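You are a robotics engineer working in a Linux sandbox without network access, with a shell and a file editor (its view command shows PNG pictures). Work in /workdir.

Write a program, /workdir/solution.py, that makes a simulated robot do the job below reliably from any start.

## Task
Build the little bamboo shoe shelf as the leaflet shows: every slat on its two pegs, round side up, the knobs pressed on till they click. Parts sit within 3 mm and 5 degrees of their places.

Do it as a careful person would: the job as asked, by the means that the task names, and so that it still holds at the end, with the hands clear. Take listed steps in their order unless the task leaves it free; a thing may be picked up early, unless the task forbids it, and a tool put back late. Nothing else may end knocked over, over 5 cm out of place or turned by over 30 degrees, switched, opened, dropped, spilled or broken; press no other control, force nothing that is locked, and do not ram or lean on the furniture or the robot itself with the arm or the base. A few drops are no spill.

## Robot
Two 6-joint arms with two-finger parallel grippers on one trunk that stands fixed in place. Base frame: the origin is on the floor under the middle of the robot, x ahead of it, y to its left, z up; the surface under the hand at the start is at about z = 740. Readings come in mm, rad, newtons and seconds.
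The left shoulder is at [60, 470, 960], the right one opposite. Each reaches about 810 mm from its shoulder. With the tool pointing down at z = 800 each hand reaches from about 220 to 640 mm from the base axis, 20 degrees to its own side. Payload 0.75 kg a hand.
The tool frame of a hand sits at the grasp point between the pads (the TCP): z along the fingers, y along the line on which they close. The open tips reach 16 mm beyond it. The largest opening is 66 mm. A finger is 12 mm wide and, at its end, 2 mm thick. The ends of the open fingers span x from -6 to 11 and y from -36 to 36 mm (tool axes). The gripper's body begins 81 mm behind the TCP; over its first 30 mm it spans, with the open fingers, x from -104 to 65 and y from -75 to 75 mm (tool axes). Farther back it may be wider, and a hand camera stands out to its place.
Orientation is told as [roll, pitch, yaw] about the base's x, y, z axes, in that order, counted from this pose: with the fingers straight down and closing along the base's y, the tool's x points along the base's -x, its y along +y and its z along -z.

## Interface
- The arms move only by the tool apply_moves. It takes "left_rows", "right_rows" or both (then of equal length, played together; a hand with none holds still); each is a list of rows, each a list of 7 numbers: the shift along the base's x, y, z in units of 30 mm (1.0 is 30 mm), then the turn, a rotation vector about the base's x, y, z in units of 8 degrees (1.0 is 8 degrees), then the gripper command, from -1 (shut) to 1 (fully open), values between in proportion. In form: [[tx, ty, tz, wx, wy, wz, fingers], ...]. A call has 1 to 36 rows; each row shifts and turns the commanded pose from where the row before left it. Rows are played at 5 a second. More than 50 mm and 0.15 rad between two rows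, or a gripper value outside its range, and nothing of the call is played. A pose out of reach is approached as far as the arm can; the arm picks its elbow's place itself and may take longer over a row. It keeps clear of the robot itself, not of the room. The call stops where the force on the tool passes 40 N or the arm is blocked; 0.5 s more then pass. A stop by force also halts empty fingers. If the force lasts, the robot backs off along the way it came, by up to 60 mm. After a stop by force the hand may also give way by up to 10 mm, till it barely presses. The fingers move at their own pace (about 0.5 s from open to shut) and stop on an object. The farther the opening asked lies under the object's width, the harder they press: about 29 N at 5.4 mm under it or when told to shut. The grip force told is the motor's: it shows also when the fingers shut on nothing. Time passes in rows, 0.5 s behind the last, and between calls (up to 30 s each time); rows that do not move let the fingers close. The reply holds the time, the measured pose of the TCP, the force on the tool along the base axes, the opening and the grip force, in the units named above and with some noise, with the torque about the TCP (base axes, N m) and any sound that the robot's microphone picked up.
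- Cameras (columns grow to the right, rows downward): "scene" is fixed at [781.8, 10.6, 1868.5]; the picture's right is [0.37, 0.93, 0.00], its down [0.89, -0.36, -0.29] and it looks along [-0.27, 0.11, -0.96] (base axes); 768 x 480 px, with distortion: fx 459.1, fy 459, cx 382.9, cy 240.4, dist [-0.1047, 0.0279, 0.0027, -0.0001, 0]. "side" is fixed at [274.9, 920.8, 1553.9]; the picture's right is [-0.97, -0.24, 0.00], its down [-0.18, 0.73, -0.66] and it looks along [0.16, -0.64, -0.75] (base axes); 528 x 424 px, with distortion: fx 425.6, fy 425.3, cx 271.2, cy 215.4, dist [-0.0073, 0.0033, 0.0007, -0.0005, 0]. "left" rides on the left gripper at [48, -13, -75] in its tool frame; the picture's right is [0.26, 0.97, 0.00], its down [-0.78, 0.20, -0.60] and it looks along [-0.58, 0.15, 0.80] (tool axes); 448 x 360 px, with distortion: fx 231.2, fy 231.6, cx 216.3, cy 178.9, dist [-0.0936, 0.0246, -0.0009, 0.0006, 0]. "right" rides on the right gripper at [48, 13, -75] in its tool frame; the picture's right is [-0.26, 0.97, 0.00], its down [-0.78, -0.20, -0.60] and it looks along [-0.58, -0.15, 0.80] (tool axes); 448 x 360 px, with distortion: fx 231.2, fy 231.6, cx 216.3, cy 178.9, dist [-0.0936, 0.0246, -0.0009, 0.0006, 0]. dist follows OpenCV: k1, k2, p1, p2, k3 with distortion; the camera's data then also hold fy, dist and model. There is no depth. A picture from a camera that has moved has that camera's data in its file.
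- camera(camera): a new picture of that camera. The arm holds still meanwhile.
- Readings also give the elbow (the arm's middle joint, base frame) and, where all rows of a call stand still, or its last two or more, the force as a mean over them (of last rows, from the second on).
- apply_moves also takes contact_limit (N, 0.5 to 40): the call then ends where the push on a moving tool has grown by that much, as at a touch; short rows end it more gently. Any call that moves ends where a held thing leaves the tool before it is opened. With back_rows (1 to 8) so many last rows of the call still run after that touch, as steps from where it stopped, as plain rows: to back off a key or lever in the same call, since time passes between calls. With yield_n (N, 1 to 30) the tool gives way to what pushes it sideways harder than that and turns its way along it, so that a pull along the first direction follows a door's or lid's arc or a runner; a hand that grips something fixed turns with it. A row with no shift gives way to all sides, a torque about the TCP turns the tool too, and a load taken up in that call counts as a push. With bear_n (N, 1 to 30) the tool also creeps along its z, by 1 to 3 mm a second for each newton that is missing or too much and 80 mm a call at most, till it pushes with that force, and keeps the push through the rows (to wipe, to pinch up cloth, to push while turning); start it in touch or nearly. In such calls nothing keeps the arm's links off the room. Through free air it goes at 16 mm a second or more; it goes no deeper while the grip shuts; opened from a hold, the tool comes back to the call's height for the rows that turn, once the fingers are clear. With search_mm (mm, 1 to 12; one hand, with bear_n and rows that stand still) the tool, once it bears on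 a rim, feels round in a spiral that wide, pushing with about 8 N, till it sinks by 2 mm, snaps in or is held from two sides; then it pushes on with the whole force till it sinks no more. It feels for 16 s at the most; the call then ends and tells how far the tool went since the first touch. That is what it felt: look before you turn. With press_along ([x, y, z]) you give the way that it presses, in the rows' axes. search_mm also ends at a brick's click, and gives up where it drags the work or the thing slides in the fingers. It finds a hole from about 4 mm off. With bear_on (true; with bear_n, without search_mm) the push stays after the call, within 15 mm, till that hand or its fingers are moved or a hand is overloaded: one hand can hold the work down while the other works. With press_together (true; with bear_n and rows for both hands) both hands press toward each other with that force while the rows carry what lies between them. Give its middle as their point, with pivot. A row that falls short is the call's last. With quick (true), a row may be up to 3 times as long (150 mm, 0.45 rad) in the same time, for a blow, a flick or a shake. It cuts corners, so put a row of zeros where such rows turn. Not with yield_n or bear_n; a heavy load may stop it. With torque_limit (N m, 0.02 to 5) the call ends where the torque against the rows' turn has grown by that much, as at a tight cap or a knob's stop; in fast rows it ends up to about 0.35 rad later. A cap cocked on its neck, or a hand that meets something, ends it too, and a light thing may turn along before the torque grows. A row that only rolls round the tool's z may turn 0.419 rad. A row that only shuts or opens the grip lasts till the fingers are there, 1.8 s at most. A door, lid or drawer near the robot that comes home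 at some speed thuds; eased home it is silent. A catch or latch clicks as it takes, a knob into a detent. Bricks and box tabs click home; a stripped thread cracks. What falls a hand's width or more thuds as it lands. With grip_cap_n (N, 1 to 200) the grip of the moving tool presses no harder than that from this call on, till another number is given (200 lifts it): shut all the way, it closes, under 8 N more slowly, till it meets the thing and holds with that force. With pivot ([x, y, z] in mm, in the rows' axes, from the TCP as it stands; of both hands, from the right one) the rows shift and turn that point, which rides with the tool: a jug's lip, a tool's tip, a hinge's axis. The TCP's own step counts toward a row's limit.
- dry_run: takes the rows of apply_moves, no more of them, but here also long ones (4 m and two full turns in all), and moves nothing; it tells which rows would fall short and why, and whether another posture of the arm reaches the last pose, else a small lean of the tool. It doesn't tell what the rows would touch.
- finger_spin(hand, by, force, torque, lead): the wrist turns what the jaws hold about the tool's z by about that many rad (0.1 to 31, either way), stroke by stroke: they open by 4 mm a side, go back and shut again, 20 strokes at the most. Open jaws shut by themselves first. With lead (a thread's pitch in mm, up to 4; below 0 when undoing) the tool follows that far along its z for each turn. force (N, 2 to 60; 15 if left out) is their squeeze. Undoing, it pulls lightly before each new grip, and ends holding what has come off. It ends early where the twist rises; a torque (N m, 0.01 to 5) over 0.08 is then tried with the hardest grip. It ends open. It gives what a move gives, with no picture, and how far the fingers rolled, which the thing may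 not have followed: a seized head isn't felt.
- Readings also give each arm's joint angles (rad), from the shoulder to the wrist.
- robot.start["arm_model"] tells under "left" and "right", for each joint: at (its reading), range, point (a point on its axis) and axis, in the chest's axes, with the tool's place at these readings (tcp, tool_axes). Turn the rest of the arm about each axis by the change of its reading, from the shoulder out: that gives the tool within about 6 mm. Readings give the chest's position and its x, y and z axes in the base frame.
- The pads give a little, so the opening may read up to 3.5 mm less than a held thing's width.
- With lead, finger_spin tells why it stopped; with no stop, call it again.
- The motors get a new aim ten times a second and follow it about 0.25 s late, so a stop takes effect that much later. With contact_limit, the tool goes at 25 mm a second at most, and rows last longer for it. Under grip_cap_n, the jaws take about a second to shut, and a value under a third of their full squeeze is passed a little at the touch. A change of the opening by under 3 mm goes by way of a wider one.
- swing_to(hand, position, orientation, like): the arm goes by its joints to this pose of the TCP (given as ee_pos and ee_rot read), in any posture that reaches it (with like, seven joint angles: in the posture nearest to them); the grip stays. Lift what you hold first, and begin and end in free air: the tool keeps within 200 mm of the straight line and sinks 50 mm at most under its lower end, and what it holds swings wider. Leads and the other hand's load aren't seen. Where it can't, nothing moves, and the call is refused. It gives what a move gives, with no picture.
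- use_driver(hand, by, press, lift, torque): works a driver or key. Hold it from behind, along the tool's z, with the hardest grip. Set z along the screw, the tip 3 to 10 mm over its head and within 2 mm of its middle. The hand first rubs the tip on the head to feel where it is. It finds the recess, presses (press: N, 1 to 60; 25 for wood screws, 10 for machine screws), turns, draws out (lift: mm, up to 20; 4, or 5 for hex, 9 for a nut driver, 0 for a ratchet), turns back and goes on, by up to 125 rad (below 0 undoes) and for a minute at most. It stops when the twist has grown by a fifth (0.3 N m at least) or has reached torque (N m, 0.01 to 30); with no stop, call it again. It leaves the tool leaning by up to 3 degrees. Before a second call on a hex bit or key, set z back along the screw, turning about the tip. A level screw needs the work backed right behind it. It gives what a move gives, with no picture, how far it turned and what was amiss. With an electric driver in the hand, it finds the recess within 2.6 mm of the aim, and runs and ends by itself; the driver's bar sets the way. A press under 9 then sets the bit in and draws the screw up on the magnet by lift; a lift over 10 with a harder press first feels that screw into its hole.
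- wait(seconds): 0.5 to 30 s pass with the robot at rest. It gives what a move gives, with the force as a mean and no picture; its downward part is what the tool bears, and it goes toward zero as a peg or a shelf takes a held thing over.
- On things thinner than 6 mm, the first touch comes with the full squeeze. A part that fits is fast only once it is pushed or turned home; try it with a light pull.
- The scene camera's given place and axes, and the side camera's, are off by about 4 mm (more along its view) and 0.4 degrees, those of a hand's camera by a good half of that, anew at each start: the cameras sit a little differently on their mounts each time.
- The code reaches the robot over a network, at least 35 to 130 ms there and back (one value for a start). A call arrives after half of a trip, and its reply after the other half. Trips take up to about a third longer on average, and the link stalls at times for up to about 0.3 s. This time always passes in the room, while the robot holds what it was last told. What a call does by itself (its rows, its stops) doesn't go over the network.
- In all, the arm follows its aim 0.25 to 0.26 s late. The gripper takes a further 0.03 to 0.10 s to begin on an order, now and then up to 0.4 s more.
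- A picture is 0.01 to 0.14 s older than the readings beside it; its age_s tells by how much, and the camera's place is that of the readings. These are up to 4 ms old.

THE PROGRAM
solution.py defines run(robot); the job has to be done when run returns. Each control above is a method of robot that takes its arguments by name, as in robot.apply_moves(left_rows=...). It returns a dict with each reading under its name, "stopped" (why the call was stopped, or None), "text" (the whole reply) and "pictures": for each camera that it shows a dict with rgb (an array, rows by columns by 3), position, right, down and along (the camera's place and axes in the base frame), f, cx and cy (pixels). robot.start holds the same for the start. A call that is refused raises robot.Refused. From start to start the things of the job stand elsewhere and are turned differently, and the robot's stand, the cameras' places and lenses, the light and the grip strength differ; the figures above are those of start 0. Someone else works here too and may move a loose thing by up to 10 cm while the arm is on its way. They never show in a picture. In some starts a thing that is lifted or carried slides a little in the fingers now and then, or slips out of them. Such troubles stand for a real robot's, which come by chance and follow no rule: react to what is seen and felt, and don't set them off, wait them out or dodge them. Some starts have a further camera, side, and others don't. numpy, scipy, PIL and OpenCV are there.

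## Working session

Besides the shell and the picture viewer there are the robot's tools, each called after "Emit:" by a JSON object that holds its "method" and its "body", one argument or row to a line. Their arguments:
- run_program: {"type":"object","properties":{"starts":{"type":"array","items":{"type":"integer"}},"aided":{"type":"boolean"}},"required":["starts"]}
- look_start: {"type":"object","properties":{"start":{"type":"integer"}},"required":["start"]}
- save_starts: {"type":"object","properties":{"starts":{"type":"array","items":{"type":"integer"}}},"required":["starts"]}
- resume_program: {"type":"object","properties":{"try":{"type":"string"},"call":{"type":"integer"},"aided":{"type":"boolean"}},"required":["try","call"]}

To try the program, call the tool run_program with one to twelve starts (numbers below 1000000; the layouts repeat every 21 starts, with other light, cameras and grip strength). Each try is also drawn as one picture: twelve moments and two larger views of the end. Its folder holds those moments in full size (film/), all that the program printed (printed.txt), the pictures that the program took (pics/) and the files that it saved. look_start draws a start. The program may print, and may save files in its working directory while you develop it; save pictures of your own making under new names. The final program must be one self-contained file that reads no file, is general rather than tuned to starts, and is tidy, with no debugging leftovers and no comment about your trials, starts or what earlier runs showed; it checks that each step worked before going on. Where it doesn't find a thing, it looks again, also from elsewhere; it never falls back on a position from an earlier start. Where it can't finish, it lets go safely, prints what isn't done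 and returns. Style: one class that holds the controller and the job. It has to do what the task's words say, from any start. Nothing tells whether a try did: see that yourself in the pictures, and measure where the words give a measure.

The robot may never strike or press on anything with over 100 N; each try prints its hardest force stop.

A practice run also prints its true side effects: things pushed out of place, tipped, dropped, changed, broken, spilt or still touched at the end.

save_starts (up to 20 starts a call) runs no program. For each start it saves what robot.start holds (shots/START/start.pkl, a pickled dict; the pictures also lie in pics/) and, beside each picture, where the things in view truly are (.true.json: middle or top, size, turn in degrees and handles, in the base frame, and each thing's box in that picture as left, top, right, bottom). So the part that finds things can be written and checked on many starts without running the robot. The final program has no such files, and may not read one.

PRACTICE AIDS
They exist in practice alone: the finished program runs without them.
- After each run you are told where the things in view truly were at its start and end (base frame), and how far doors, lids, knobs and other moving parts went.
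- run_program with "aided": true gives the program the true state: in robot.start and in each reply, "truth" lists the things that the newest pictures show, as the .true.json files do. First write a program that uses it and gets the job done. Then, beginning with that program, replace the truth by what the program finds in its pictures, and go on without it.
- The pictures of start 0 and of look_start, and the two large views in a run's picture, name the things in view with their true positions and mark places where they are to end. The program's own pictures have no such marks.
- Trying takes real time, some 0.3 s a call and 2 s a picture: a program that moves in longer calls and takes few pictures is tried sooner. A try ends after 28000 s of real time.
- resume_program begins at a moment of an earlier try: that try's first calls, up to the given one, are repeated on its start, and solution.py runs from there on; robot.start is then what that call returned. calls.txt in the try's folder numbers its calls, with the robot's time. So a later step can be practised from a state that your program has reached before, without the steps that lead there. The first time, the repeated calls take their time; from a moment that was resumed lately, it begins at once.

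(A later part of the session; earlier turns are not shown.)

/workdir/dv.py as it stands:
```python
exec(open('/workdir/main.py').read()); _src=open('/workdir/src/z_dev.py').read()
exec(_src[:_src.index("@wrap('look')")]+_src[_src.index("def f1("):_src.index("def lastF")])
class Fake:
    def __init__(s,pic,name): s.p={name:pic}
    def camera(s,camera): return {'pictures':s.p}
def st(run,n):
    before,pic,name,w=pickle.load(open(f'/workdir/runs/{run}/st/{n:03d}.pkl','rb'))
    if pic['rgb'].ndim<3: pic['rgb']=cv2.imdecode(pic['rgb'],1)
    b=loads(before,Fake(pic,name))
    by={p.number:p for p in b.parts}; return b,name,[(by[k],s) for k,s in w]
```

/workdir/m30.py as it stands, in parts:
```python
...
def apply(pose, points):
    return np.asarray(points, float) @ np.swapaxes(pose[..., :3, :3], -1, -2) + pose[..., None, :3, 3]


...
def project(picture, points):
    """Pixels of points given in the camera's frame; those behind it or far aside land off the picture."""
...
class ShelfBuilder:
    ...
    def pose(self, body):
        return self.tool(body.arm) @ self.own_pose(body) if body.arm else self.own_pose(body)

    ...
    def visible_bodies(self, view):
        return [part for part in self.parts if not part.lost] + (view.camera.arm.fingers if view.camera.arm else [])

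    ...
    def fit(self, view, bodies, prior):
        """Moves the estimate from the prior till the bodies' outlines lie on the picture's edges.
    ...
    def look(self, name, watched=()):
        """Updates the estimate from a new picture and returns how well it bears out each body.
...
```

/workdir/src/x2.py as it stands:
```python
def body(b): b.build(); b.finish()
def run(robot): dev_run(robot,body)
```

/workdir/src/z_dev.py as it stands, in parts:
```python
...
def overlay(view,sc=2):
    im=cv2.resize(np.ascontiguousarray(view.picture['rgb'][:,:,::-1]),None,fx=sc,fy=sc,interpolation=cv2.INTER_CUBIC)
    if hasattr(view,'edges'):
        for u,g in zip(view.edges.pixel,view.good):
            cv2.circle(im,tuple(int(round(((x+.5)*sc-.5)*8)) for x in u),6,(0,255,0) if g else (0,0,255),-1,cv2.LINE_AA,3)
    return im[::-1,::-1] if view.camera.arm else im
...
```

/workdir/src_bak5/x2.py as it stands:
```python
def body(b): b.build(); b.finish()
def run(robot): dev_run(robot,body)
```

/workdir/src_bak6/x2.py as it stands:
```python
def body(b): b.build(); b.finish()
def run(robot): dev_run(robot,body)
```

```bash
cd /workdir && grep -h 'look#.* scene' runs/018*/dev.txt | grep ':0' | sed 's/.*agree//' | cut -c1-150 | head -30; echo; grep -h 'look#.* scene' runs/018*/dev.txt | wc -l;  grep 'look#.* scene' runs/019_start46/dev.txt | cut -c1-200 | tail -6; grep -h TROUBLE runs/01[78]*/dev.txt | sed 's/TROUBLE [0-9]* //' | cut -c1-70 | sort | uniq -c | sort -rn | head; grep -A1 "isn't where" runs/01[78]*/dev.txt | grep -c TROUBLE;  for f in runs/01[578]*/dev.txt; do grep -E 'SURVEY|PICK|TROUBLE' $f | grep -B1 -A1 "isn't where" | grep -v TROUBLE | cut -c1-100 | tr '\n' ' ' | sed "s|^|$f |" | cut -c1-260; done | sed 's/runs/\nruns/g'
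```

```text
 0.89 n22 rail29:0.00/0.00/138 0.9s
 0.94 n22 post28:0.48/0.32/31 0.5s
 0.95 n21 post28:0.50/0.50/10 0.5s
 0.91 n21 post25:0.55/0.48/11 post28:0.50/0.51/10 knob41:0.47/0.24/17 knob44:0.50/0.39/16 0.6s
 0.91 n21 post27:0.50/0.36/12 post28:0.50/0.51/10 knob41:0.38/0.20/16 knob44:0.44/0.35/18 1.0s
 0.91 n21 post25:0.55/0.47/11 post27:0.42/0.27/12 post28:0.50/0.51/10 knob41:0.38/0.21/16 knob44:0.44/0.36/18 1.0s
 0.91 n21 post25:0.55/0.46/11 post27:0.42/0.28/12 post28:0.50/0.51/10 knob44:0.44/0.36/18 0.6s
 0.91 n21 post25:0.55/0.47/11 post27:0.42/0.28/12 knob44:0.41/0.36/17 0.5s
 0.91 n21 post27:0.42/0.30/12 post28:0.50/0.51/10 knob44:0.41/0.35/17 0.5s
 0.91 n21 post27:0.42/0.29/12 post28:0.50/0.51/10 knob44:0.41/0.35/17 0.4s
 0.91 n21 post25:0.55/0.47/11 post27:0.42/0.29/12 post28:0.50/0.51/10 knob44:0.41/0.35/17 0.4s
 0.91 n21 post25:0.55/0.47/11 post27:0.50/0.30/12 post28:0.50/0.51/10 knob44:0.41/0.35/17 0.6s
 0.92 n21 post25:0.55/0.47/11 post28:0.50/0.51/10 knob44:0.41/0.35/17 0.6s
 0.92 n21 post25:0.55/0.47/11 post27:0.42/0.30/12 knob44:0.41/0.35/17 0.5s
 0.91 n21 post25:0.55/0.47/11 post27:0.42/0.30/12 post28:0.50/0.51/10 knob44:0.41/0.36/17 0.4s
 0.92 n21 post25:0.55/0.46/11 post28:0.50/0.51/10 knob44:0.41/0.35/17 0.5s
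 0.92 n18 knob41:0.43/0.22/14 knob43:0.46/0.38/13 knob44:0.38/0.28/13 0.7s
 0.90 n17 knob41:0.43/0.23/14 knob44:0.44/0.29/16 0.5s
 0.90 n18 knob44:0.40/0.29/15 0.6s
 0.95 n22 post28:0.48/0.35/21 0.4s
 0.96 n20 post27:0.50/0.44/14 0.4s
 0.91 n18 knob41:0.32/0.19/19 knob43:0.41/0.28/17 knob44:0.00/0.00/16 0.8s
 0.87 n18 slat31:0.10/0.20/78 knob41:0.39/0.25/18 knob44:0.19/0.06/16 0.8s
 0.87 n18 knob41:0.35/0.30/17 knob43:0.37/0.30/19 knob44:0.00/0.00/19 0.8s
 0.94 n22 post25:0.53/0.43/15 post26:0.43/0.32/21 0.3s
 0.92 n18 knob41:0.47/0.32/15 knob42:0.38/0.26/16 knob43:0.33/0.29/12 0.8s
 0.87 n16 knob41:0.44/0.15/16 knob43:0.38/0.29/13 knob44:0.25/0.15/12 0.8s
 0.85 n22 slat32:0.01/0.01/68 slat34:0.00/0.00/65 0.7s
 0.92 n18 knob42:0.43/0.31/14 knob44:0.53/0.42/15 0.5s
 0.84 n18 slat37:0.28/0.27/29 knob41:0.46/0.32/13 knob42:0.36/0.30/14 0.8s

90
  look#128 c427 scene agree 0.94 n22  0.6s
  look#145 c480 scene agree 0.93 n22 post26:0.55/0.38/11 post27:0.47/0.35/17 post28:0.50/0.49/10 0.5s
  look#155 c524 scene agree 0.93 n20 post27:0.47/0.34/17 post28:0.50/0.49/12 0.5s
  look#160 c542 scene agree 0.45 n20 frame23:0.22/0.13/173 post25:0.00/0.00/15 post27:0.06/0.02/17 post28:0.25/0.20/12 rail29:0.16/0.07/99 rail30:0.11/0.06/117 slat31:0.08/0.04/50 slat32:0.09/0.07/55 
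  look#177 c613 scene agree 0.89 n20 slat31:0.48/0.42/48 knob42:0.31/0.17/13 knob43:0.44/0.37/16 0.9s
  look#224 c764 scene agree 0.88 n20 slat31:0.47/0.43/32 knob42:0.50/0.32/16 knob43:0.53/0.38/17 0.5s
     19 a post won't go into its place
     16 a post hasn't gone home
     14 no knob can be brought to its place
      7 a rail hasn't gone home
      6 a slat hasn't gone home
      5 no post can be brought to its place
      5 a post isn't where it was
      3 no rail can be brought to its place
      3 a slat won't go into its place
      3 a slat isn't where it was
13

runs/015_start11/dev.txt PICK c567 knob43 at [547 -291 740] right cost 0.9 tcp [8 0 19] tilt -24 skew 0 lean 0 t2797 

runs/015_start12/dev.txt PICK c362 post28 at [607 515 747] left cost 3.6 tcp [1 0 91] tilt 12 skew 0 lean 0 t1555 SURVEY 368 [('post28', 'lost')] -- PICK c369 post28 at [607 515 746] left cost 6.6 tcp [-0 0 125] tilt 19 skew 0 lean 0 t1590 SURVEY 375 [('post28

runs/015_start15/dev.txt PICK c298 rail30 at [347 -62 740] right cost 4.1 tcp [0 7 21] tilt 40 skew 0 lean 0 t1258 SURVEY 308 [('rail30', '[347 -62 740 -0]')] 

runs/015_start16/dev.txt PICK c509 knob43 at [546 -303 740] right cost 0.2 tcp [6 0 21] tilt -12 skew 0 lean 0 t2603 SURVEY 541 [('knob43', 'lost')] 

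runs/015_start17/dev.txt SURVEY 400 [('frame23', '[434 68 740 5]'), ('post25', '[515 -71 757 5]'), ('post26', '[377 -83 758 5 SURVEY 428 [('knob41', '[473 758 740 0]')] PICK c428 knob42 at [542 -121 740] right cost 0.3 tcp [6 0 21] tilt -12 skew 0 lean 0 t1963

runs/015_start20/dev.txt SURVEY 371 [('knob41', '[110 -729 1095 100]')] SURVEY 391 [('knob41', '[687 746 740 0]')] 

runs/015_start3/dev.txt PICK c334 rail29 at [280 -6 740] left cost 7.1 tcp [0 58 17] tilt -36 skew 0 lean 0 t1396 SURVEY 341 [('rail29', '[300 -60 740 -9]')] -- PICK c443 rail29 at [271 -47 740] right cost 7.1 tcp [0 88 17] tilt -36 skew 0 lean 0 t2048 

runs/015_start8/dev.txt SURVEY 182 [('rail30', '[123 742 1080 168]')] SURVEY 196 [('rail30', 'lost')] -- PICK c431 rail30 at [345 76 880] left cost 5.0 tcp [0 4 20] tilt 0 skew 0 lean 0 t2081 SURVEY 439 [('rail30', 'lost')] 

runs/017_start22/dev.txt PICK c979 post25 at [638 368 749] left cost 3.7 tcp [2 0 124] tilt 10 skew 0 lean 0 t5071 SURVEY 985 [('post25', '[637 366 749 23]')] PICK c985 post25 at [637 366 749] left cost 4.1 tcp [2 0 124] tilt 10 skew 0 lean 0 t5099 

runs/017_start23/dev.txt PICK c193 rail30 at [560 47 740] left cost 13.3 tcp [-0 -78 22] tilt 24 skew 0 lean 0 t1139 SURVEY 200 [('rail30', '[613 1 740 -4]')] 

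runs/017_start24/dev.txt PICK c785 post28 at [538 417 747] left cost 0.0 tcp [4 0 124] tilt 0 skew 0 lean 0 t4513 SURVEY 841 [('post28', '[399 163 758 -0]')] -- PICK c873 rail29 at [398 29 855] left cost 7.9 tcp [0 0 21] tilt 12 skew 0 lean 0 t4920 SURVEY 905 

runs/017_start25/dev.txt PICK c1073 knob41 at [296 -138 740] left cost 1.4 tcp [-1 0 23] tilt 24 skew 0 lean 0 t5293 SURVEY 1081 [('knob41', '[295 -233 740 0]')] 

runs/017_start28/dev.txt PICK c353 post28 at [528 552 747] left cost 0.0 tcp [4 0 124] tilt 0 skew 0 lean 0 t1887 SURVEY 400 [('post28', 'lost')] -- PICK c522 rail29 at [377 149 855] left cost 3.9 tcp [-0 -26 20] tilt 0 skew 0 lean 0 t2813 

runs/017_start29/dev.txt PICK c632 knob43 at [520 -251 740] right cost 0.0 tcp [4 0 22] tilt 0 skew 0 lean 0 t3586 SURVEY 641 [('knob43', '[521 -251 740 0]')] 

runs/017_start32/dev.txt PICK c46 slat37 at [579 776 740] left cost 0.2 tcp [-30 0 19] tilt 12 skew 0 lean 0 t265 SURVEY 54 [('slat37', '[579 776 740 0]'), ('slat38', '[336 400 740 -1]'), ('slat39', '[346 531 740 - -- PICK c494 post28 at [532 479 747] left cos

runs/018_start38/dev.txt PICK c122 slat36 at [576 -375 740] right cost 1.1 tcp [-48 0 20] tilt 24 skew 0 lean 0 t493 SURVEY 131 [('slat36', '[635 -337 740 -87]')] 

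runs/018_start39/dev.txt PICK c23 slat31 at [386 337 740] left cost 0.0 tcp [-26 0 18] tilt 0 skew 0 lean 0 t150 SURVEY 31 [('slat31', '[357 346 740 10]')] 
```

```bash
cd /workdir && grep -A1 -E 'look#.* scene.*(slat[0-9]+:0\.[012]|knob[0-9]+:0\.[01])' runs/018*/dev.txt | cut -c1-190; cat o1.txt o2.txt | cut -c1-150
```

```text
runs/018_start35/dev.txt:  look#141 c467 scene agree 0.91 n18 knob41:0.32/0.19/19 knob43:0.41/0.28/17 knob44:0.00/0.00/16 0.8s
runs/018_start35/dev.txt-SURVEY 467 []
--
runs/018_start35/dev.txt:  look#144 c480 scene agree 0.87 n18 slat31:0.10/0.20/78 knob41:0.39/0.25/18 knob44:0.19/0.06/16 0.8s
runs/018_start35/dev.txt-SURVEY 480 [('slat31', '[611 399 740 -89]')]
--
runs/018_start35/dev.txt:  look#189 c622 scene agree 0.87 n18 knob41:0.35/0.30/17 knob43:0.37/0.30/19 knob44:0.00/0.00/19 0.8s
runs/018_start35/dev.txt-SURVEY 622 [('slat40', '[439 188 907 -0]')]
--
runs/018_start37/dev.txt:  look#106 c331 scene agree 0.85 n22 slat32:0.01/0.01/68 slat34:0.00/0.00/65 0.7s
runs/018_start37/dev.txt-SURVEY 331 [('slat32', '[268 -304 740 -32]'), ('slat34', '[375 -263 740 -50]')]
--
runs/018_start37/dev.txt:  look#194 c631 scene agree 0.84 n18 slat37:0.28/0.27/29 knob41:0.46/0.32/13 knob42:0.36/0.30/14 0.8s
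runs/018_start37/dev.txt-SURVEY 631 []
--
runs/018_start40/dev.txt:  look#198 c656 scene agree 0.82 n16 knob42:0.00/0.00/17 knob44:0.50/0.37/18 0.8s
runs/018_start40/dev.txt-SURVEY 656 []
5 frame [452 91] lost []
10 frame [450 145] lost []
```

```bash
cd /workdir && export OMP_NUM_THREADS=1; cat > t95.py <<'EOF'
exec(open('/workdir/dv.py').read())
ims=[]
for a in sys.argv[1:]:
    run,n=a.split(':'); b,name,w=st(run,int(n)); v=b.look(name,w); c=project(v.picture,apply(inv(b.pose(v.camera)),[b.pose(b.frame)[:3,3]+[0,0,120]]))[0].astype(int)
    b.fit(v,b.visible_bodies(v),b.mean)
    for vv in (Record(picture=v.picture,camera=v.camera),v): ims.append(overlay(vv,4)[4*c[1]-280:4*c[1]+280,4*c[0]-400:4*c[0]+400])
cv2.imwrite('v/a.png',np.vstack([np.hstack(ims[i:i+2]) for i in range(0,len(ims),2)]))
EOF
python3 t95.py 018_start35:189 018_start40:198
```

```text
(no output)
```

View /workdir/v/a.png

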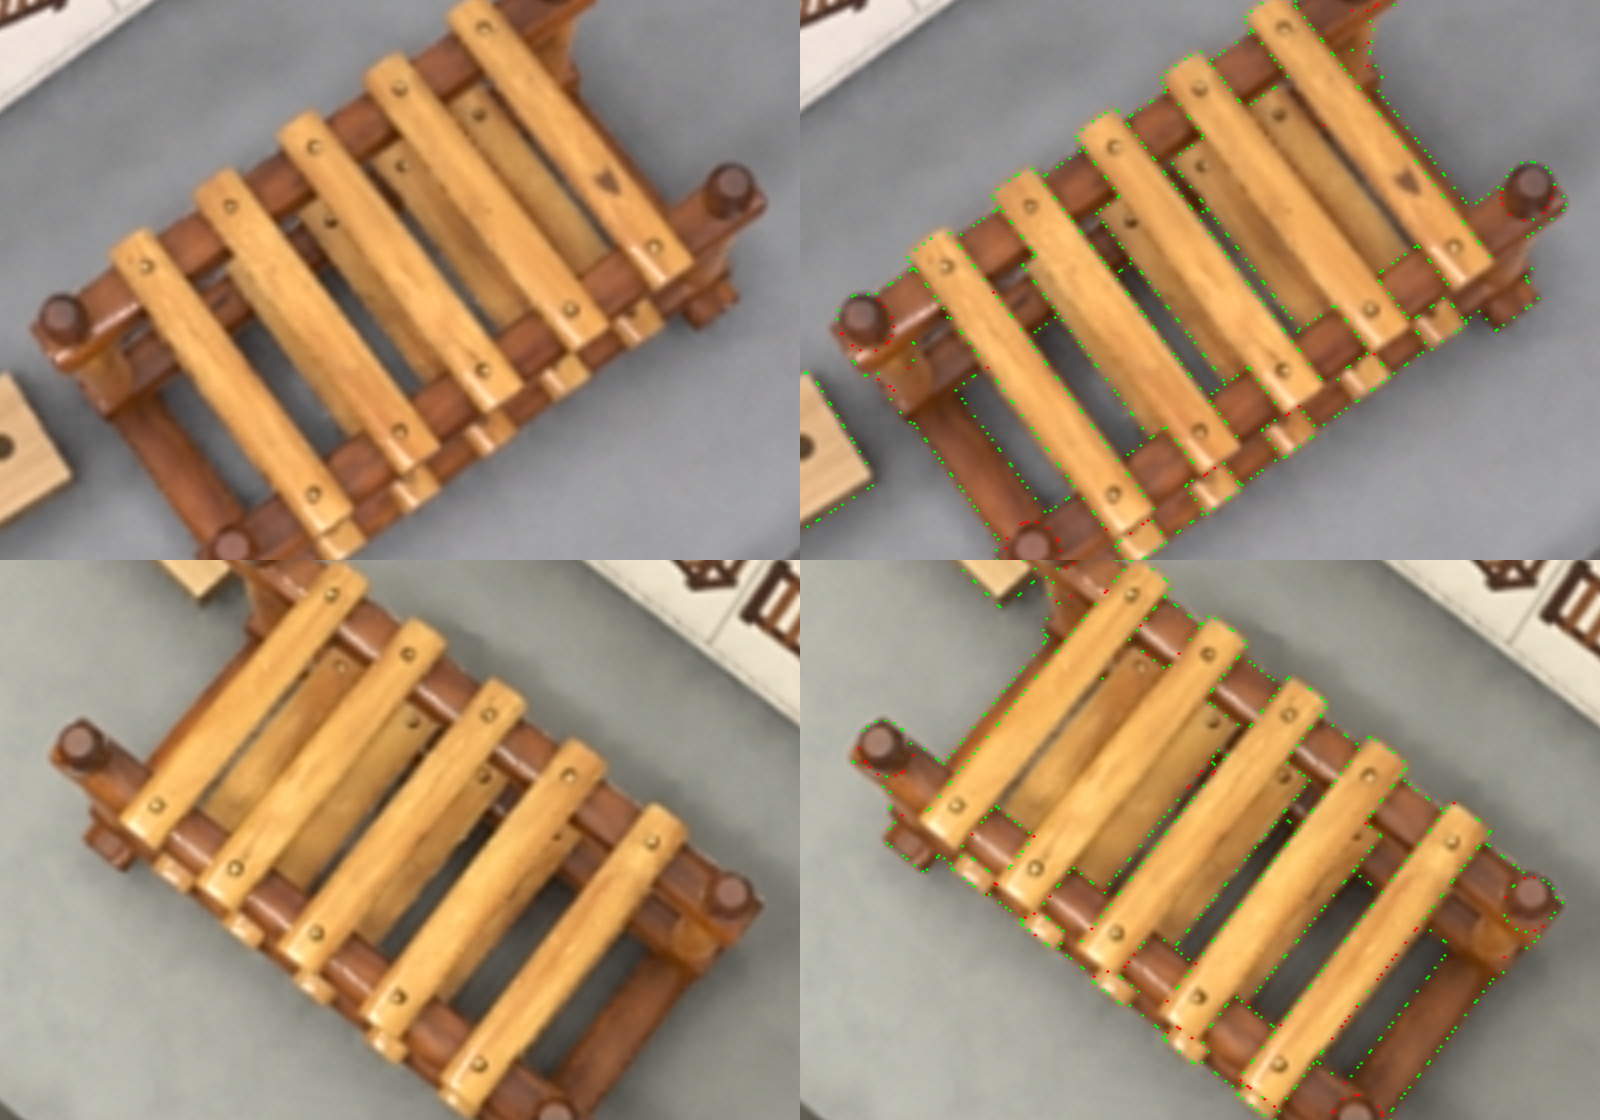

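```bash
cd /workdir && ls && echo ---- && tail -n 40 o1.txt && echo ---- && tail -n 40 o2.txt; ps aux | grep python | head
```

```text
__pycache__
ba0.py
ba1.py
core.py
dv.py
e.py
full.py
hold.py
k1.pkl
k2.pkl
k3.pkl
lg.sh
lib0.py
m30.py
m89.py
main.py
mk.sh
mont.py
o1.txt
o2.txt
ov.py
p1.pkl
p2.pkl
pics
q1.pkl
q2.pkl
rs.sh
runs
shots
sim.py
sm.py
solution.py
src
src_bak1
src_bak2
src_bak3
src_bak4
src_bak5
src_bak6
start0
sub.py
t1.py
t10.py
t11.py
t12.py
t13.py
t14.py
t15.py
t16.py
t17.py
t18.py
t19.py
t2.py
t20.py
t21.py
t22.py
t23.py
t24.py
t25.py
t26.py
t27.py
t3.py
t30.py
t30b.py
t31.py
t32.py
t33.py
t34.py
t35.py
t36.py
t37.py
t38.py
t39.py
t4.py
t40.py
t41.py
t42.py
t43.py
t44.py
t45.py
t46.py
t47.py
t48.py
t49.py
t5.py
t50.py
t51.py
t52.py
t53.py
t54.py
t55.py
t56.py
t57.py
t58.py
t59.py
t6.pkl
t6.py
t60.py
t61.py
t62.py
t63.py
t64.py
t65.py
t66.py
t67.py
t68.py
t69.py
t7.py
t70.py
t71.py
t72.py
t73.py
t74.py
t75.py
t76.py
t77.py
t78.py
t79.py
t8.py
t80.py
t81.py
t82.py
t83.py
t84.py
t85.py
t86.py
t87.py
t88.py
t89.py
t9.py
t90.py
t91.py
t92.py
t93.py
t94.py
t95.py
v
vis.py
----
5 frame [452 91] lost []
   5 s[353 -118]R c10 t0 e1.8>T[331 -50 -90] e1.6
----
10 frame [450 145] lost []
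   6 s[426 -163]R c16 t0 e1.6>T[335 -140 75] e1.9
   7 s[335 -140]L c10 t-24 e0.8>T[375 490 15] e1.7
agent     8041  0.0  0.0   4320  2684 ?        S    06:53   0:00 grep python
```

```bash
cd /workdir && wc -l src/* && cat mk.sh && cat x2.py && cat src/g_job.py
```

```text
   319 src/a_geometry.py
   243 src/b_vision.py
   350 src/c_state.py
    98 src/d_motion.py
   143 src/e_survey.py
   273 src/f_plan.py
   430 src/g_job.py
    13 src/x1.py
     2 src/x2.py
    15 src/x3.py
    10 src/x4.py
    12 src/x5.py
    16 src/x6.py
   127 src/z_dev.py
  2051 total
#!/bin/bash
cd /workdir/src; cat [a-h]_*.py > ../main.py; cat ../main.py z_dev.py $1 > ../solution.py; python3 -m py_compile ../solution.pycat: x2.py: No such file or directory
```

```bash
cd /workdir && cat src/x2.py src/x6.py && cat src/g_job.py
```

```text
def body(b): b.build(); b.finish()
def run(robot): dev_run(robot,body)
Dev.drop=None; Dev.drops=0
@wrap('put')
def _(old,self,arm,p):
    if Dev.drops<6 and Dev.rng.random()<{'slat':.13,'post':.3,'rail':.2,'knob':.3}[arm.load.kind]: Dev.drop=Dev.rng.integers(4,19)
    return old(self,arm,p)
@wrap('play')
def _(old,self,arm,commands,rest=2,**o):
    if Dev.drop is None or not arm.load: return old(self,arm,commands,rest,**o)
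    commands=list(commands); k=max(1,min(Dev.drop,len(commands)-3)); Dev.drop=None; Dev.drops+=1; rows=[]
    for i,c in enumerate(commands[:k+2]):
        step,arm.command=gap(c,arm.command),c; rows.append([*step[:3]/30,*step[3:]/(8*DEG),-1 if i<k else 0.2])
    reply=self.robot.apply_moves(**{arm.name+'_rows':np.array(rows).tolist()}); reading=self.read_tool(reply,arm.name)
    arm.command,arm.way,arm.opening,arm.parked=reading,np.zeros(6),0,False; self.note_tool(arm,reading); L('DROP',nm(arm.load),k,f1(self.pose(arm.load)[:3,3],0)); raise Trouble('dropped on purpose')
def body(b):
    Dev.rng=np.random.default_rng(int(abs(sum(b.robot.start['left_ee_pos']))*10)+int(b.robot.start['pictures']['scene']['rgb'].sum()%100000)); b.build(); b.finish()
def run(robot): dev_run(robot,body)
    # ------------------------------------------------------------ picking and placing

    def calibrate(self, arm):
        """Looks at the frame from a few postures, which shows most of the arm's errors."""
        toward = self.pose(self.frame)[:2, 3] - arm.shoulder[:2, 3]
        for swing, *posture in ((0, 400, 1010, 0, 0), (25, 370, 990, -15, -15), (5, 470, 990, 45, 0), (0, 480, 990, -30, 20)):
            self.look_out(arm, np.arctan2(toward[Y], toward[X]) + arm.side * swing * DEG, *posture)
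        self.park(arm)

    def sight(self, arm, part):
        """Looks at a part with the hand's camera; if it isn't there, it is lost."""
        before = self.pose(part)
        spread = doubt(8, up=0.2, roll=0.002, yaw=0.12) if self.on_table(part, before) else ASTRAY
        view = self.look(arm.name, [(part, spread)])
        there = self.confirmed(view, part)
        if part.kind in ("knob", "post") and not (part.seat or part.sighted) and (part.strayed or not there):
            there = self.try_rests(view, part, before)
        if not there:
            if not part.sighted:
                self.phantoms.append((part.kind, before))
            self.lose(part)
            raise Trouble(f"a {part.kind} isn't where it was")
        part.sighted = True
        return view

    def try_rests(self, view, part, pose):
        """From afar it doesn't show which way a round part has toppled: tries all ways in a close picture."""
        spot = pose @ inv(min(rests(part.kind), key=lambda rest: abs(rest[Z, Z] - pose[Z, Z])))
        self.lose(part)
        return self.try_poses(view, part, [pose, *spot @ rests(part.kind)], doubt(3, up=1, roll=0.02, yaw=0.15), 0.45)

    def inspect(self, arm, slat):
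        """Finds out which way up a stray slat lies. From one side, upside down looks like rolled: it takes both."""
        faces = None
        for side, spread in ((1, doubt(3, roll=0.15)), (-1, doubt(3, roll=0.012))):
            self.travel(arm, self.angles_for(arm, self.plan_side_view(arm, slat, side)))
            view, seen = self.sight(arm, slat), self.pose(slat)
            faces = faces or [Record(pose=seen @ rest, score=0) for rest in rests("slat")]
            for face in faces * 2:
                self.set_pose(slat, face.pose, spread)
                support = self.fit(view, [slat], self.mean)[1].get(slat.number)
                face.pose, face.score = self.pose(slat), face.score + (support.score if support else 0)
            self.set_pose(slat, seen, ASTRAY / 2)
        self.set_pose(slat, max(faces, key=lambda face: face.score).pose, doubt(2, roll=0.02))

    def pick(self, move):
        arm, part, table = move.arm, move.part, self.grasps[move.part.kind]

        def tool(back):
            return self.pose(part) @ move.spin @ table.approach[move.grasp] @ shift(z=-back)

        self.park(self.arms[arm.side > 0])
        arm.asked, near = table.opening[move.grasp], {"slat": 16, "rail": 26, "post": 30, "knob": 28}[part.kind]
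        if part.kind == "slat" and part.strayed and not part.sighted:
            self.inspect(arm, part)
            return
        self.travel(arm, self.angles_for(arm, tool(BACK_OFF)))
        axis = self.pose(part)[:3, Z]
        self.sight(arm, part)
        if self.pose(part)[:3, Z] @ axis < 0.9:
            return
        self.straight_to(arm, tool(near + 4))
        self.sight(arm, part)
        seat = None if part.seat or part.kind == "knob" else self.seat_under(part)
        if seat:
            self.put_in_seat(part, seat)
            self.straight_to(arm, self.tool(arm) @ shift(z=near - BACK_OFF))
            return
        if self.miss(arm, tool(near + 4), [PAD]) > 1.5:
            self.ease_to(arm, tool(near), [PAD], 1.5, 3)
        for _ in range(3):
            self.straight_to(arm, tool(0), 5)
            error = apply(self.tool(arm), [PAD])[0] - apply(tool(0), [PAD])[0]
            if norm(error[:2]) < 2 and -2 < error[Z] < 1:
                break
        arm.picked_at, arm.aim, self.heard = self.tool(arm), None, ""
        self.set_opening(arm, 0)
        if not WIDTH[part.kind] - 6 < arm.opening < table.opening[move.grasp] - 3:
            raise Trouble(f"the fingers missed a {part.kind}")
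        self.take_load(arm, part, table.rough[move.grasp])
        self.straight_to(arm, shift(z=self.lift_height(part.kind)) @ self.tool(arm), 6)
        self.check_load(arm)

    def take_load(self, arm, part, rough):
        """Notes a part as held, squared up between the pads."""
        pose = inv(self.tool(arm)) @ self.pose(part)
        if part.kind in ("post", "knob"):
            twist = np.cross(pose[:3, Z], unit(pose[:3, Z] * [1, 0, 1]))
        else:
            across = pose[:3, Y if part.kind == "slat" else X]
            twist = np.cross(across, [0, np.sign(across[Y]), 0])
            twist *= np.arcsin(norm(twist)) / max(norm(twist), 1e-9)
        pose = nudge(shift(*PAD), [0, 0, 0, *twist]) @ shift(*-PAD) @ pose
        pose[Y, 3] = 0
        base = part.seat and part.seat.base
        if base is self.holder:
            part.seat.place = shift(*(inv(self.pose(base)) @ self.pose(part))[:3, 3])
        self.unseat(part)
        if base:
            self.loosen(base, JOSTLE)
        part.arm, arm.load, part.moves = arm, part, part.moves + 1
        self.set_pose(part, pose, doubt())
        self.loosen(part, doubt(2, roll=0.08) if rough else doubt(0.8, 0.5, roll=0.015, pitch=0.025))

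    def turn_over(self, giver):
        """Passes a slat that is held upside down to the other hand, which takes it by its round side."""
        part, taker = giver.load, self.arms[giver.side > 0]
        self.park(taker)
        (pose, hold), taker.asked = self.plan_meeting(giver, taker), WIDTH["slat"] + 18
        self.travel(giver, self.angles_for(giver, pose @ inv(self.own_pose(part))))
        self.travel(taker, self.angles_for(taker, self.pose(part) @ hold @ shift(z=-BACK_OFF)))
        for back, unsure in ((30, 5), (14, 1), (-0.5, 0.5)):
            self.cov[taker.wander, taker.wander] += np.diag(np.square(doubt(unsure, roll=unsure / 200)))
            view, prior = self.take_picture(taker.name), self.mean
            self.seek(view, [part])
            cov, view.support = self.fit(view, [part], prior)
            if not self.confirmed(view, part, 0.6):
                self.mean = prior
                raise Trouble("the slat in the other hand can't be made out")
            self.cov = cov
            self.straight_to(taker, self.pose(part) @ hold @ shift(z=-back), 5)
        self.set_opening(taker, 0)
        if not WIDTH["slat"] - 6 < taker.opening < WIDTH["slat"] + 5:
            raise Trouble("the fingers missed the slat in the other hand")
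        taken_at = giver.picked_at @ self.own_pose(part) @ UPSIDE_DOWN
        self.take_load(taker, part, rough=False)
        giver.load, taker.aim, taker.picked_at = None, None, taken_at @ inv(self.own_pose(part))
        self.let_go(giver, WIDTH["slat"] + 18)
        self.park(giver)
        return taker

    @staticmethod
    def grips(arm):
        return bool(arm.load) and arm.opening > WIDTH[arm.load.kind] - 8

    def check_load(self, arm, seat=None):
        """Makes sure that the load is still held and the seat still there, and finds how the load sits."""
        part = arm.load
        if not self.grips(arm):
            raise Trouble(f"a {part.kind} has slipped out")
        self.loosen(part, doubt(0.3, 0.15, roll=0.003, pitch=0.006))
        view = self.look(arm.name, [(part, IN_HAND[part.kind])] + ([(seat.base, ON_TABLE)] if seat else []))
        if not self.confirmed(view, part, 0.35):
            raise Trouble(f"the held {part.kind} can't be made out")
        base = seat and view.support.get(seat.base.number)
        if base and base.points > 40 and base.share < 0.35:
            raise Trouble(f"the {seat.base.kind} isn't where it was")

    def let_go(self, arm, opening):
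        self.set_opening(arm, opening)
        self.straight_to(arm, self.tool(arm) @ shift(z=-BACK_OFF))

    def target(self, arm, plan, height):
        """The tool pose that holds the load so high over its place."""
        goal = self.seat_pose(plan.place.seat) if plan.place.seat else plan.place.pose
        return shift(z=height) @ goal @ plan.spin @ inv(self.own_pose(arm.load))

    def load_errors(self, arm, plan):
        """Where the load's holes, or its foot, are from their places."""
        marks = apply(self.own_pose(arm.load), MARKS[arm.load.kind])
        return apply(self.tool(arm), marks) - apply(self.target(arm, plan, 0), marks)

    def line_up(self, arm, plan, height, offset):
        for _ in range(3):
            marks = apply(self.own_pose(arm.load), MARKS[arm.load.kind])
            self.ease_to(arm, offset @ self.target(arm, plan, height), marks, 0.9, 4)
            self.check_load(arm, plan.place.seat)
            if self.miss(arm, offset @ self.target(arm, plan, height), marks) < 1.3:
                break

    def clicked(self):
        return self.heard.rfind("snap") > self.heard.rfind("pop")

    def lower(self, arm, plan, heights, offset=np.eye(4)):
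        """Takes the load down by stages till it is held up, presses a knob on till it clicks, then eases off."""
        lead, self.heard = joint_angles(inv(arm.shoulder) @ arm.command) - arm.angles, ""
        for height in heights:
            self.straight_to(arm, offset @ self.target(arm, plan, height), 3)
            if self.load_errors(arm, plan)[:, Z].mean() > height + 4.2:
                break
        for _ in range(6 if arm.load.kind == "knob" and plan.place.seat else 0):
            height = self.load_errors(arm, plan)[0, Z]
            if not self.clicked() and -5 < height < 9:
                self.straight_to(arm, offset @ self.target(arm, plan, height - 4), 3)
        self.report(arm, plan)
        self.play(arm, [arm.shoulder @ links(arm.angles + lead)[-1]], rest=1)

    def insert(self, arm, plan):
        """Lowers the load onto its pegs or into its hole; where it is held up, lifts it and aims anew."""
        part, seat = arm.load, plan.place.seat
        depth = self.seat_depth(part.kind)
        self.straight_to(arm, self.target(arm, plan, depth + 12))
        self.check_load(arm, seat)
        for attempt in range(8):
            offset = shift(*0.35 * max(attempt - 1, 0) * np.array([np.cos(2.4 * attempt), np.sin(2.4 * attempt)]))
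            self.line_up(arm, plan, depth + 4, offset)
            self.lower(arm, plan, np.linspace(depth - 5, -1, 2 + int(depth // 18)), offset)
            self.loosen(seat.base, JOSTLE)
            self.sway(seat)
            if part.kind == "knob" and self.clicked():
                return
            self.loosen(part, doubt(0.4, 0.2, roll=SWING[part.kind] / 3, pitch=SWING[part.kind]))
            self.cov[arm.wander, arm.wander] += np.diag(np.square(doubt(1.5, roll=0.005)))
            self.check_load(arm, seat)
            heights = self.load_errors(arm, plan)[:, Z]
            if self.clicked() if part.kind == "knob" else heights.max() < depth / 2 - 1.5:
                return
            self.straight_to(arm, shift(z=depth + 9 - heights.min()) @ self.tool(arm), 4)
            self.sway(seat)
            self.check_load(arm, seat)
        raise Trouble(f"a {part.kind} won't go into its place")

    def put(self, arm, plan):
        part, seat, arm.aim = arm.load, plan.place.seat, plan.place
        self.travel(arm, self.angles_for(arm, self.target(arm, plan, self.lift_height(part.kind) + 5)))
        self.check_load(arm, seat)
        if seat:
            self.insert(arm, plan)
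        else:
            self.straight_to(arm, self.target(arm, plan, 8))
            self.lower(arm, plan, (0, -1.5))
        self.release(arm, plan.place)

    def release(self, arm, place):
        part, seat, pose = arm.load, place.seat, self.pose(arm.load)
        self.set_opening(arm, WIDTH[part.kind] + 11)
        part.arm = arm.load = None
        if seat:
            self.put_in_seat(part, seat)
            self.sway(seat)
        else:
            self.set_pose(part, flat(*pose[:2, 3], heading(pose), place.pose[Z, 3]), ON_TABLE * [0.4, 0.4, 1, 1, 1, 0.6])
        self.straight_to(arm, self.tool(arm) @ shift(z=-BACK_OFF))
        if seat and part.kind == "knob":
            home = self.clicked()
        else:
            self.sight(arm, part)
            home = not seat or self.seat_error(part, seat) < 5
        if not home:
            self.unseat(part)
            raise Trouble(f"a {part.kind} hasn't gone home")

    def seat_error(self, part, seat):
        marks, wanted = apply(self.pose(part), MARKS[part.kind]), apply(self.seat_pose(seat), MARKS[part.kind])
        return min(norm(marks[::way] - wanted, axis=1).max() for way in (1, -1))

    def seat_under(self, part):
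        """The free seat, if any, in which a stray part turns out to be home."""
        return next((seat for seat in self.due_step()
                     if seat.kind == part.kind and not seat.part and self.seat_error(part, seat) < 2.5), None)

    def report(self, arm, plan):
        pass

    # ------------------------------------------------------------ the job

    def due_step(self):
        """The seats of the leaflet's first step that isn't complete."""
        return next((seats for seats in self.steps if not all(seat.part for seat in seats)), None)

    def spare_parts(self):
        """Parts that wait for a seat; a post in a hole that isn't due yet may still be moved on."""
        holes = self.steps[1] + self.holder_seats
        waiting = holes[[bool(seat.part) for seat in holes].index(False):]
        return [part for part in self.parts[2:] if not part.lost and not part.arm
                and (not part.seat or any(part.seat is seat for seat in waiting))]

    def best_move(self, parts, **options):
        """The cheapest move among parts of one kind, by way of stopovers where going straight is awkward."""
        moves = [Record(cost=np.inf)]
        for relay in (False, True) if parts else ():
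            for part in parts:
                moves.append(self.plan_move(part, self.onward_costs(part, relay, **options)))
                if moves[-1].cost < (np.inf if relay else 1.5):
                    break
            best = min(moves, key=lambda move: move.cost)
            if best.cost < (np.inf if relay else 11):
                return best
        return None

    def move_aside(self, part):
        """A move to a stopover from which the part can be fetched when the last of its kind is due."""
        last = max(step for step, seats in enumerate(self.steps) if seats[0].kind == part.kind)
        return self.best_move([part], coming=self.built_before(last), detour=np.inf)

    def clear_way(self, part):
        """A move that takes away a loose part which keeps the hands from this one."""
        for other in self.spare_parts() if np.isinf(self.pick_costs(part).min()) else ():
            if other is not part and not other.seat and norm(self.pose(other)[:2, 3] - self.pose(part)[:2, 3]) < 300:
                other.lost = True
                helps = np.isfinite(self.pick_costs(part).min())
                other.lost = False
                if helps:
                    self.keep_clear.append((self.pose(part), np.array([120, 120, 10])))
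                    move = self.move_aside(other)
                    if move:
                        return move
        return None

    def prepare(self, spare):
        """A move that lays a part ready which couldn't go straight to its seat once the posts stand."""
        for kind in ("slat", "knob", "rail"):
            for pair in self.share_out([part for part in spare if part.kind == kind]):
                if pair.extra >= RELAY_COST and pair.part.moves < 2 + pair.part.setbacks:
                    move = self.move_aside(pair.part) or self.clear_way(pair.part)
                    if move and (not move.part.moves or move.cost < pair.now + pair.extra + 3):
                        return move
        return None

    def next_move(self, step):
        """Strays go first, then the parts that are best used in this step."""
        spare = sorted(self.spare_parts(), key=lambda part: part.setbacks)
        due = [part for part in spare if part.kind == step[0].kind]
        pairs = [] if step is self.steps[1] else self.share_out(due)
        strays = [part for part in spare if not part.seat and not self.on_table(part, self.pose(part))]
        move = self.best_move([part for part in strays if part.kind == step[0].kind])
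        move = move or next(filter(None, (self.move_aside(part) for part in strays if not part.sighted)), None)
        if not move and step is self.steps[1] and not any(seat.part for seat in step):
            move = self.prepare(spare)
        if not move and step is self.steps[0]:
            move = self.best_move([pair.part for pair in pairs if not pair.seat.anchors])
        if not move and step is self.steps[2]:
            move = self.best_move([max(due, key=lambda part: self.pick_costs(part, self.built_before(3)).min())] if due else [])
        move = move or self.best_move(due) or next(filter(None, map(self.clear_way, due)), None)
        if not move:
            raise Trouble(f"no {step[0].kind} can be brought to its place")
        return move

    def bring(self, arm, onward=None):
        """Puts the load into a seat or, if that isn't due or keeps failing, somewhere to wait."""
        part = arm.load
        if part.kind == "slat" and self.own_pose(part)[Z, Z] > 0:
            arm = self.turn_over(arm)
        plan = onward and self.plan_put(arm, onward)
        if not plan or plan.cost > 25:
            detour = np.inf if part.kind != self.due_step()[0].kind else 50 * (part.setbacks % 3 == 2)
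            plan = self.plan_put(arm, self.onward_costs(part, True, detour=detour))
        if not np.isfinite(plan.cost):
            raise Trouble(f"the {part.kind} sits badly in the fingers")
        self.put(arm, plan)

    def give_back(self, arm):
        """Sets the load down by touch where it was taken."""
        above = shift(z=self.lift_height(arm.load.kind) + 20) @ arm.picked_at
        try:
            self.travel(arm, self.angles_for(arm, above))
            drop = np.linspace(0, arm.picked_at[Z, 3] - self.tool(arm)[Z, 3], 20)
            self.play(arm, shift(z=drop) @ arm.command, contact_limit=8)
        except Trouble as trouble:
            print("Setting down:", trouble)
        self.forget_load(arm)

    def forget_load(self, arm):
        part, arm.load = arm.load, None
        part.home, part.arm, self.mean[part.slot] = self.pose(part), None, 0
        self.lose(part)
        self.let_go(arm, WIDTH[part.kind] + 14)

    def recover(self):
        """Gets the hands clear, finds all parts anew, and goes on with a load that is still held."""
        for arm in self.arms:
            if arm.load and not self.grips(arm):
                self.forget_load(arm)
            elif arm.load and arm.load.kind == "knob" and arm.aim and self.clicked():
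                self.release(arm, arm.aim)
            elif arm.load and arm.load.setbacks % 4 == 0:
                self.straight_to(arm, shift(z=self.lift_height(arm.load.kind)) @ self.tool(arm), 5)
                self.give_back(arm)
            elif arm.load and not arm.parked:
                self.straight_to(arm, shift(z=self.lift_height(arm.load.kind)) @ self.tool(arm), 5)
            elif not arm.parked:
                self.let_go(arm, max(arm.asked, arm.opening + 11) if arm.asked == 0 else arm.asked)
        self.survey()
        for arm in self.arms:
            if arm.load:
                self.bring(arm)

    def assemble(self):
        """Works through the leaflet, checking the whole table after each step and after each setback."""
        upset, setbacks = False, 0
        while setbacks < 24 and sum(part.moves for part in self.parts) < 80:
            try:
                if upset:
                    self.recover()
                upset, step = False, self.due_step()
                if not step:
                    return
                move = self.next_move(step)
                self.current = move.part
                self.pick(move)
                if move.arm.load:
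                    self.bring(move.arm, move.onward)
                    self.phantoms = []
                if step is not self.due_step():
                    self.survey()
            except (Trouble, self.robot.Refused) as trouble:
                self.note(trouble)
                upset, setbacks = True, setbacks + 1
                self.current.setbacks += 1

    def note(self, trouble):
        pass

    def build(self):
        self.survey(thorough=False)
        if self.frame.lost or self.holder.lost:
            self.survey()
        if self.frame.lost or self.holder.lost:
            raise Trouble("the frame or the holder of the posts isn't found")
        for arm in self.arms:
            self.calibrate(arm)
        if self.missing():
            self.survey()
        side = np.sign(self.pose(self.holder)[Y, 3] - self.pose(self.frame)[Y, 3])
        self.steps[1].sort(key=lambda seat: (side * seat.place[Y, 3], -seat.place[X, 3]))
        self.assemble()

    def finish(self):
        """Sets down what is still held, gets both hands clear and tells what isn't done."""
        for arm, action in product(self.arms, (self.give_back, self.park)):
            try:
                if arm.load or action == self.park:
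                    action(arm)
            except (Trouble, self.robot.Refused) as trouble:
                print("Getting clear:", trouble)
        for name, seats in zip(("lower slats", "posts", "top rails", "knobs", "upper slats"), self.steps):
            missing = sum(not seat.part for seat in seats)
            if missing:
                print(f"Not done: {missing} of the {len(seats)} {name}.")
```

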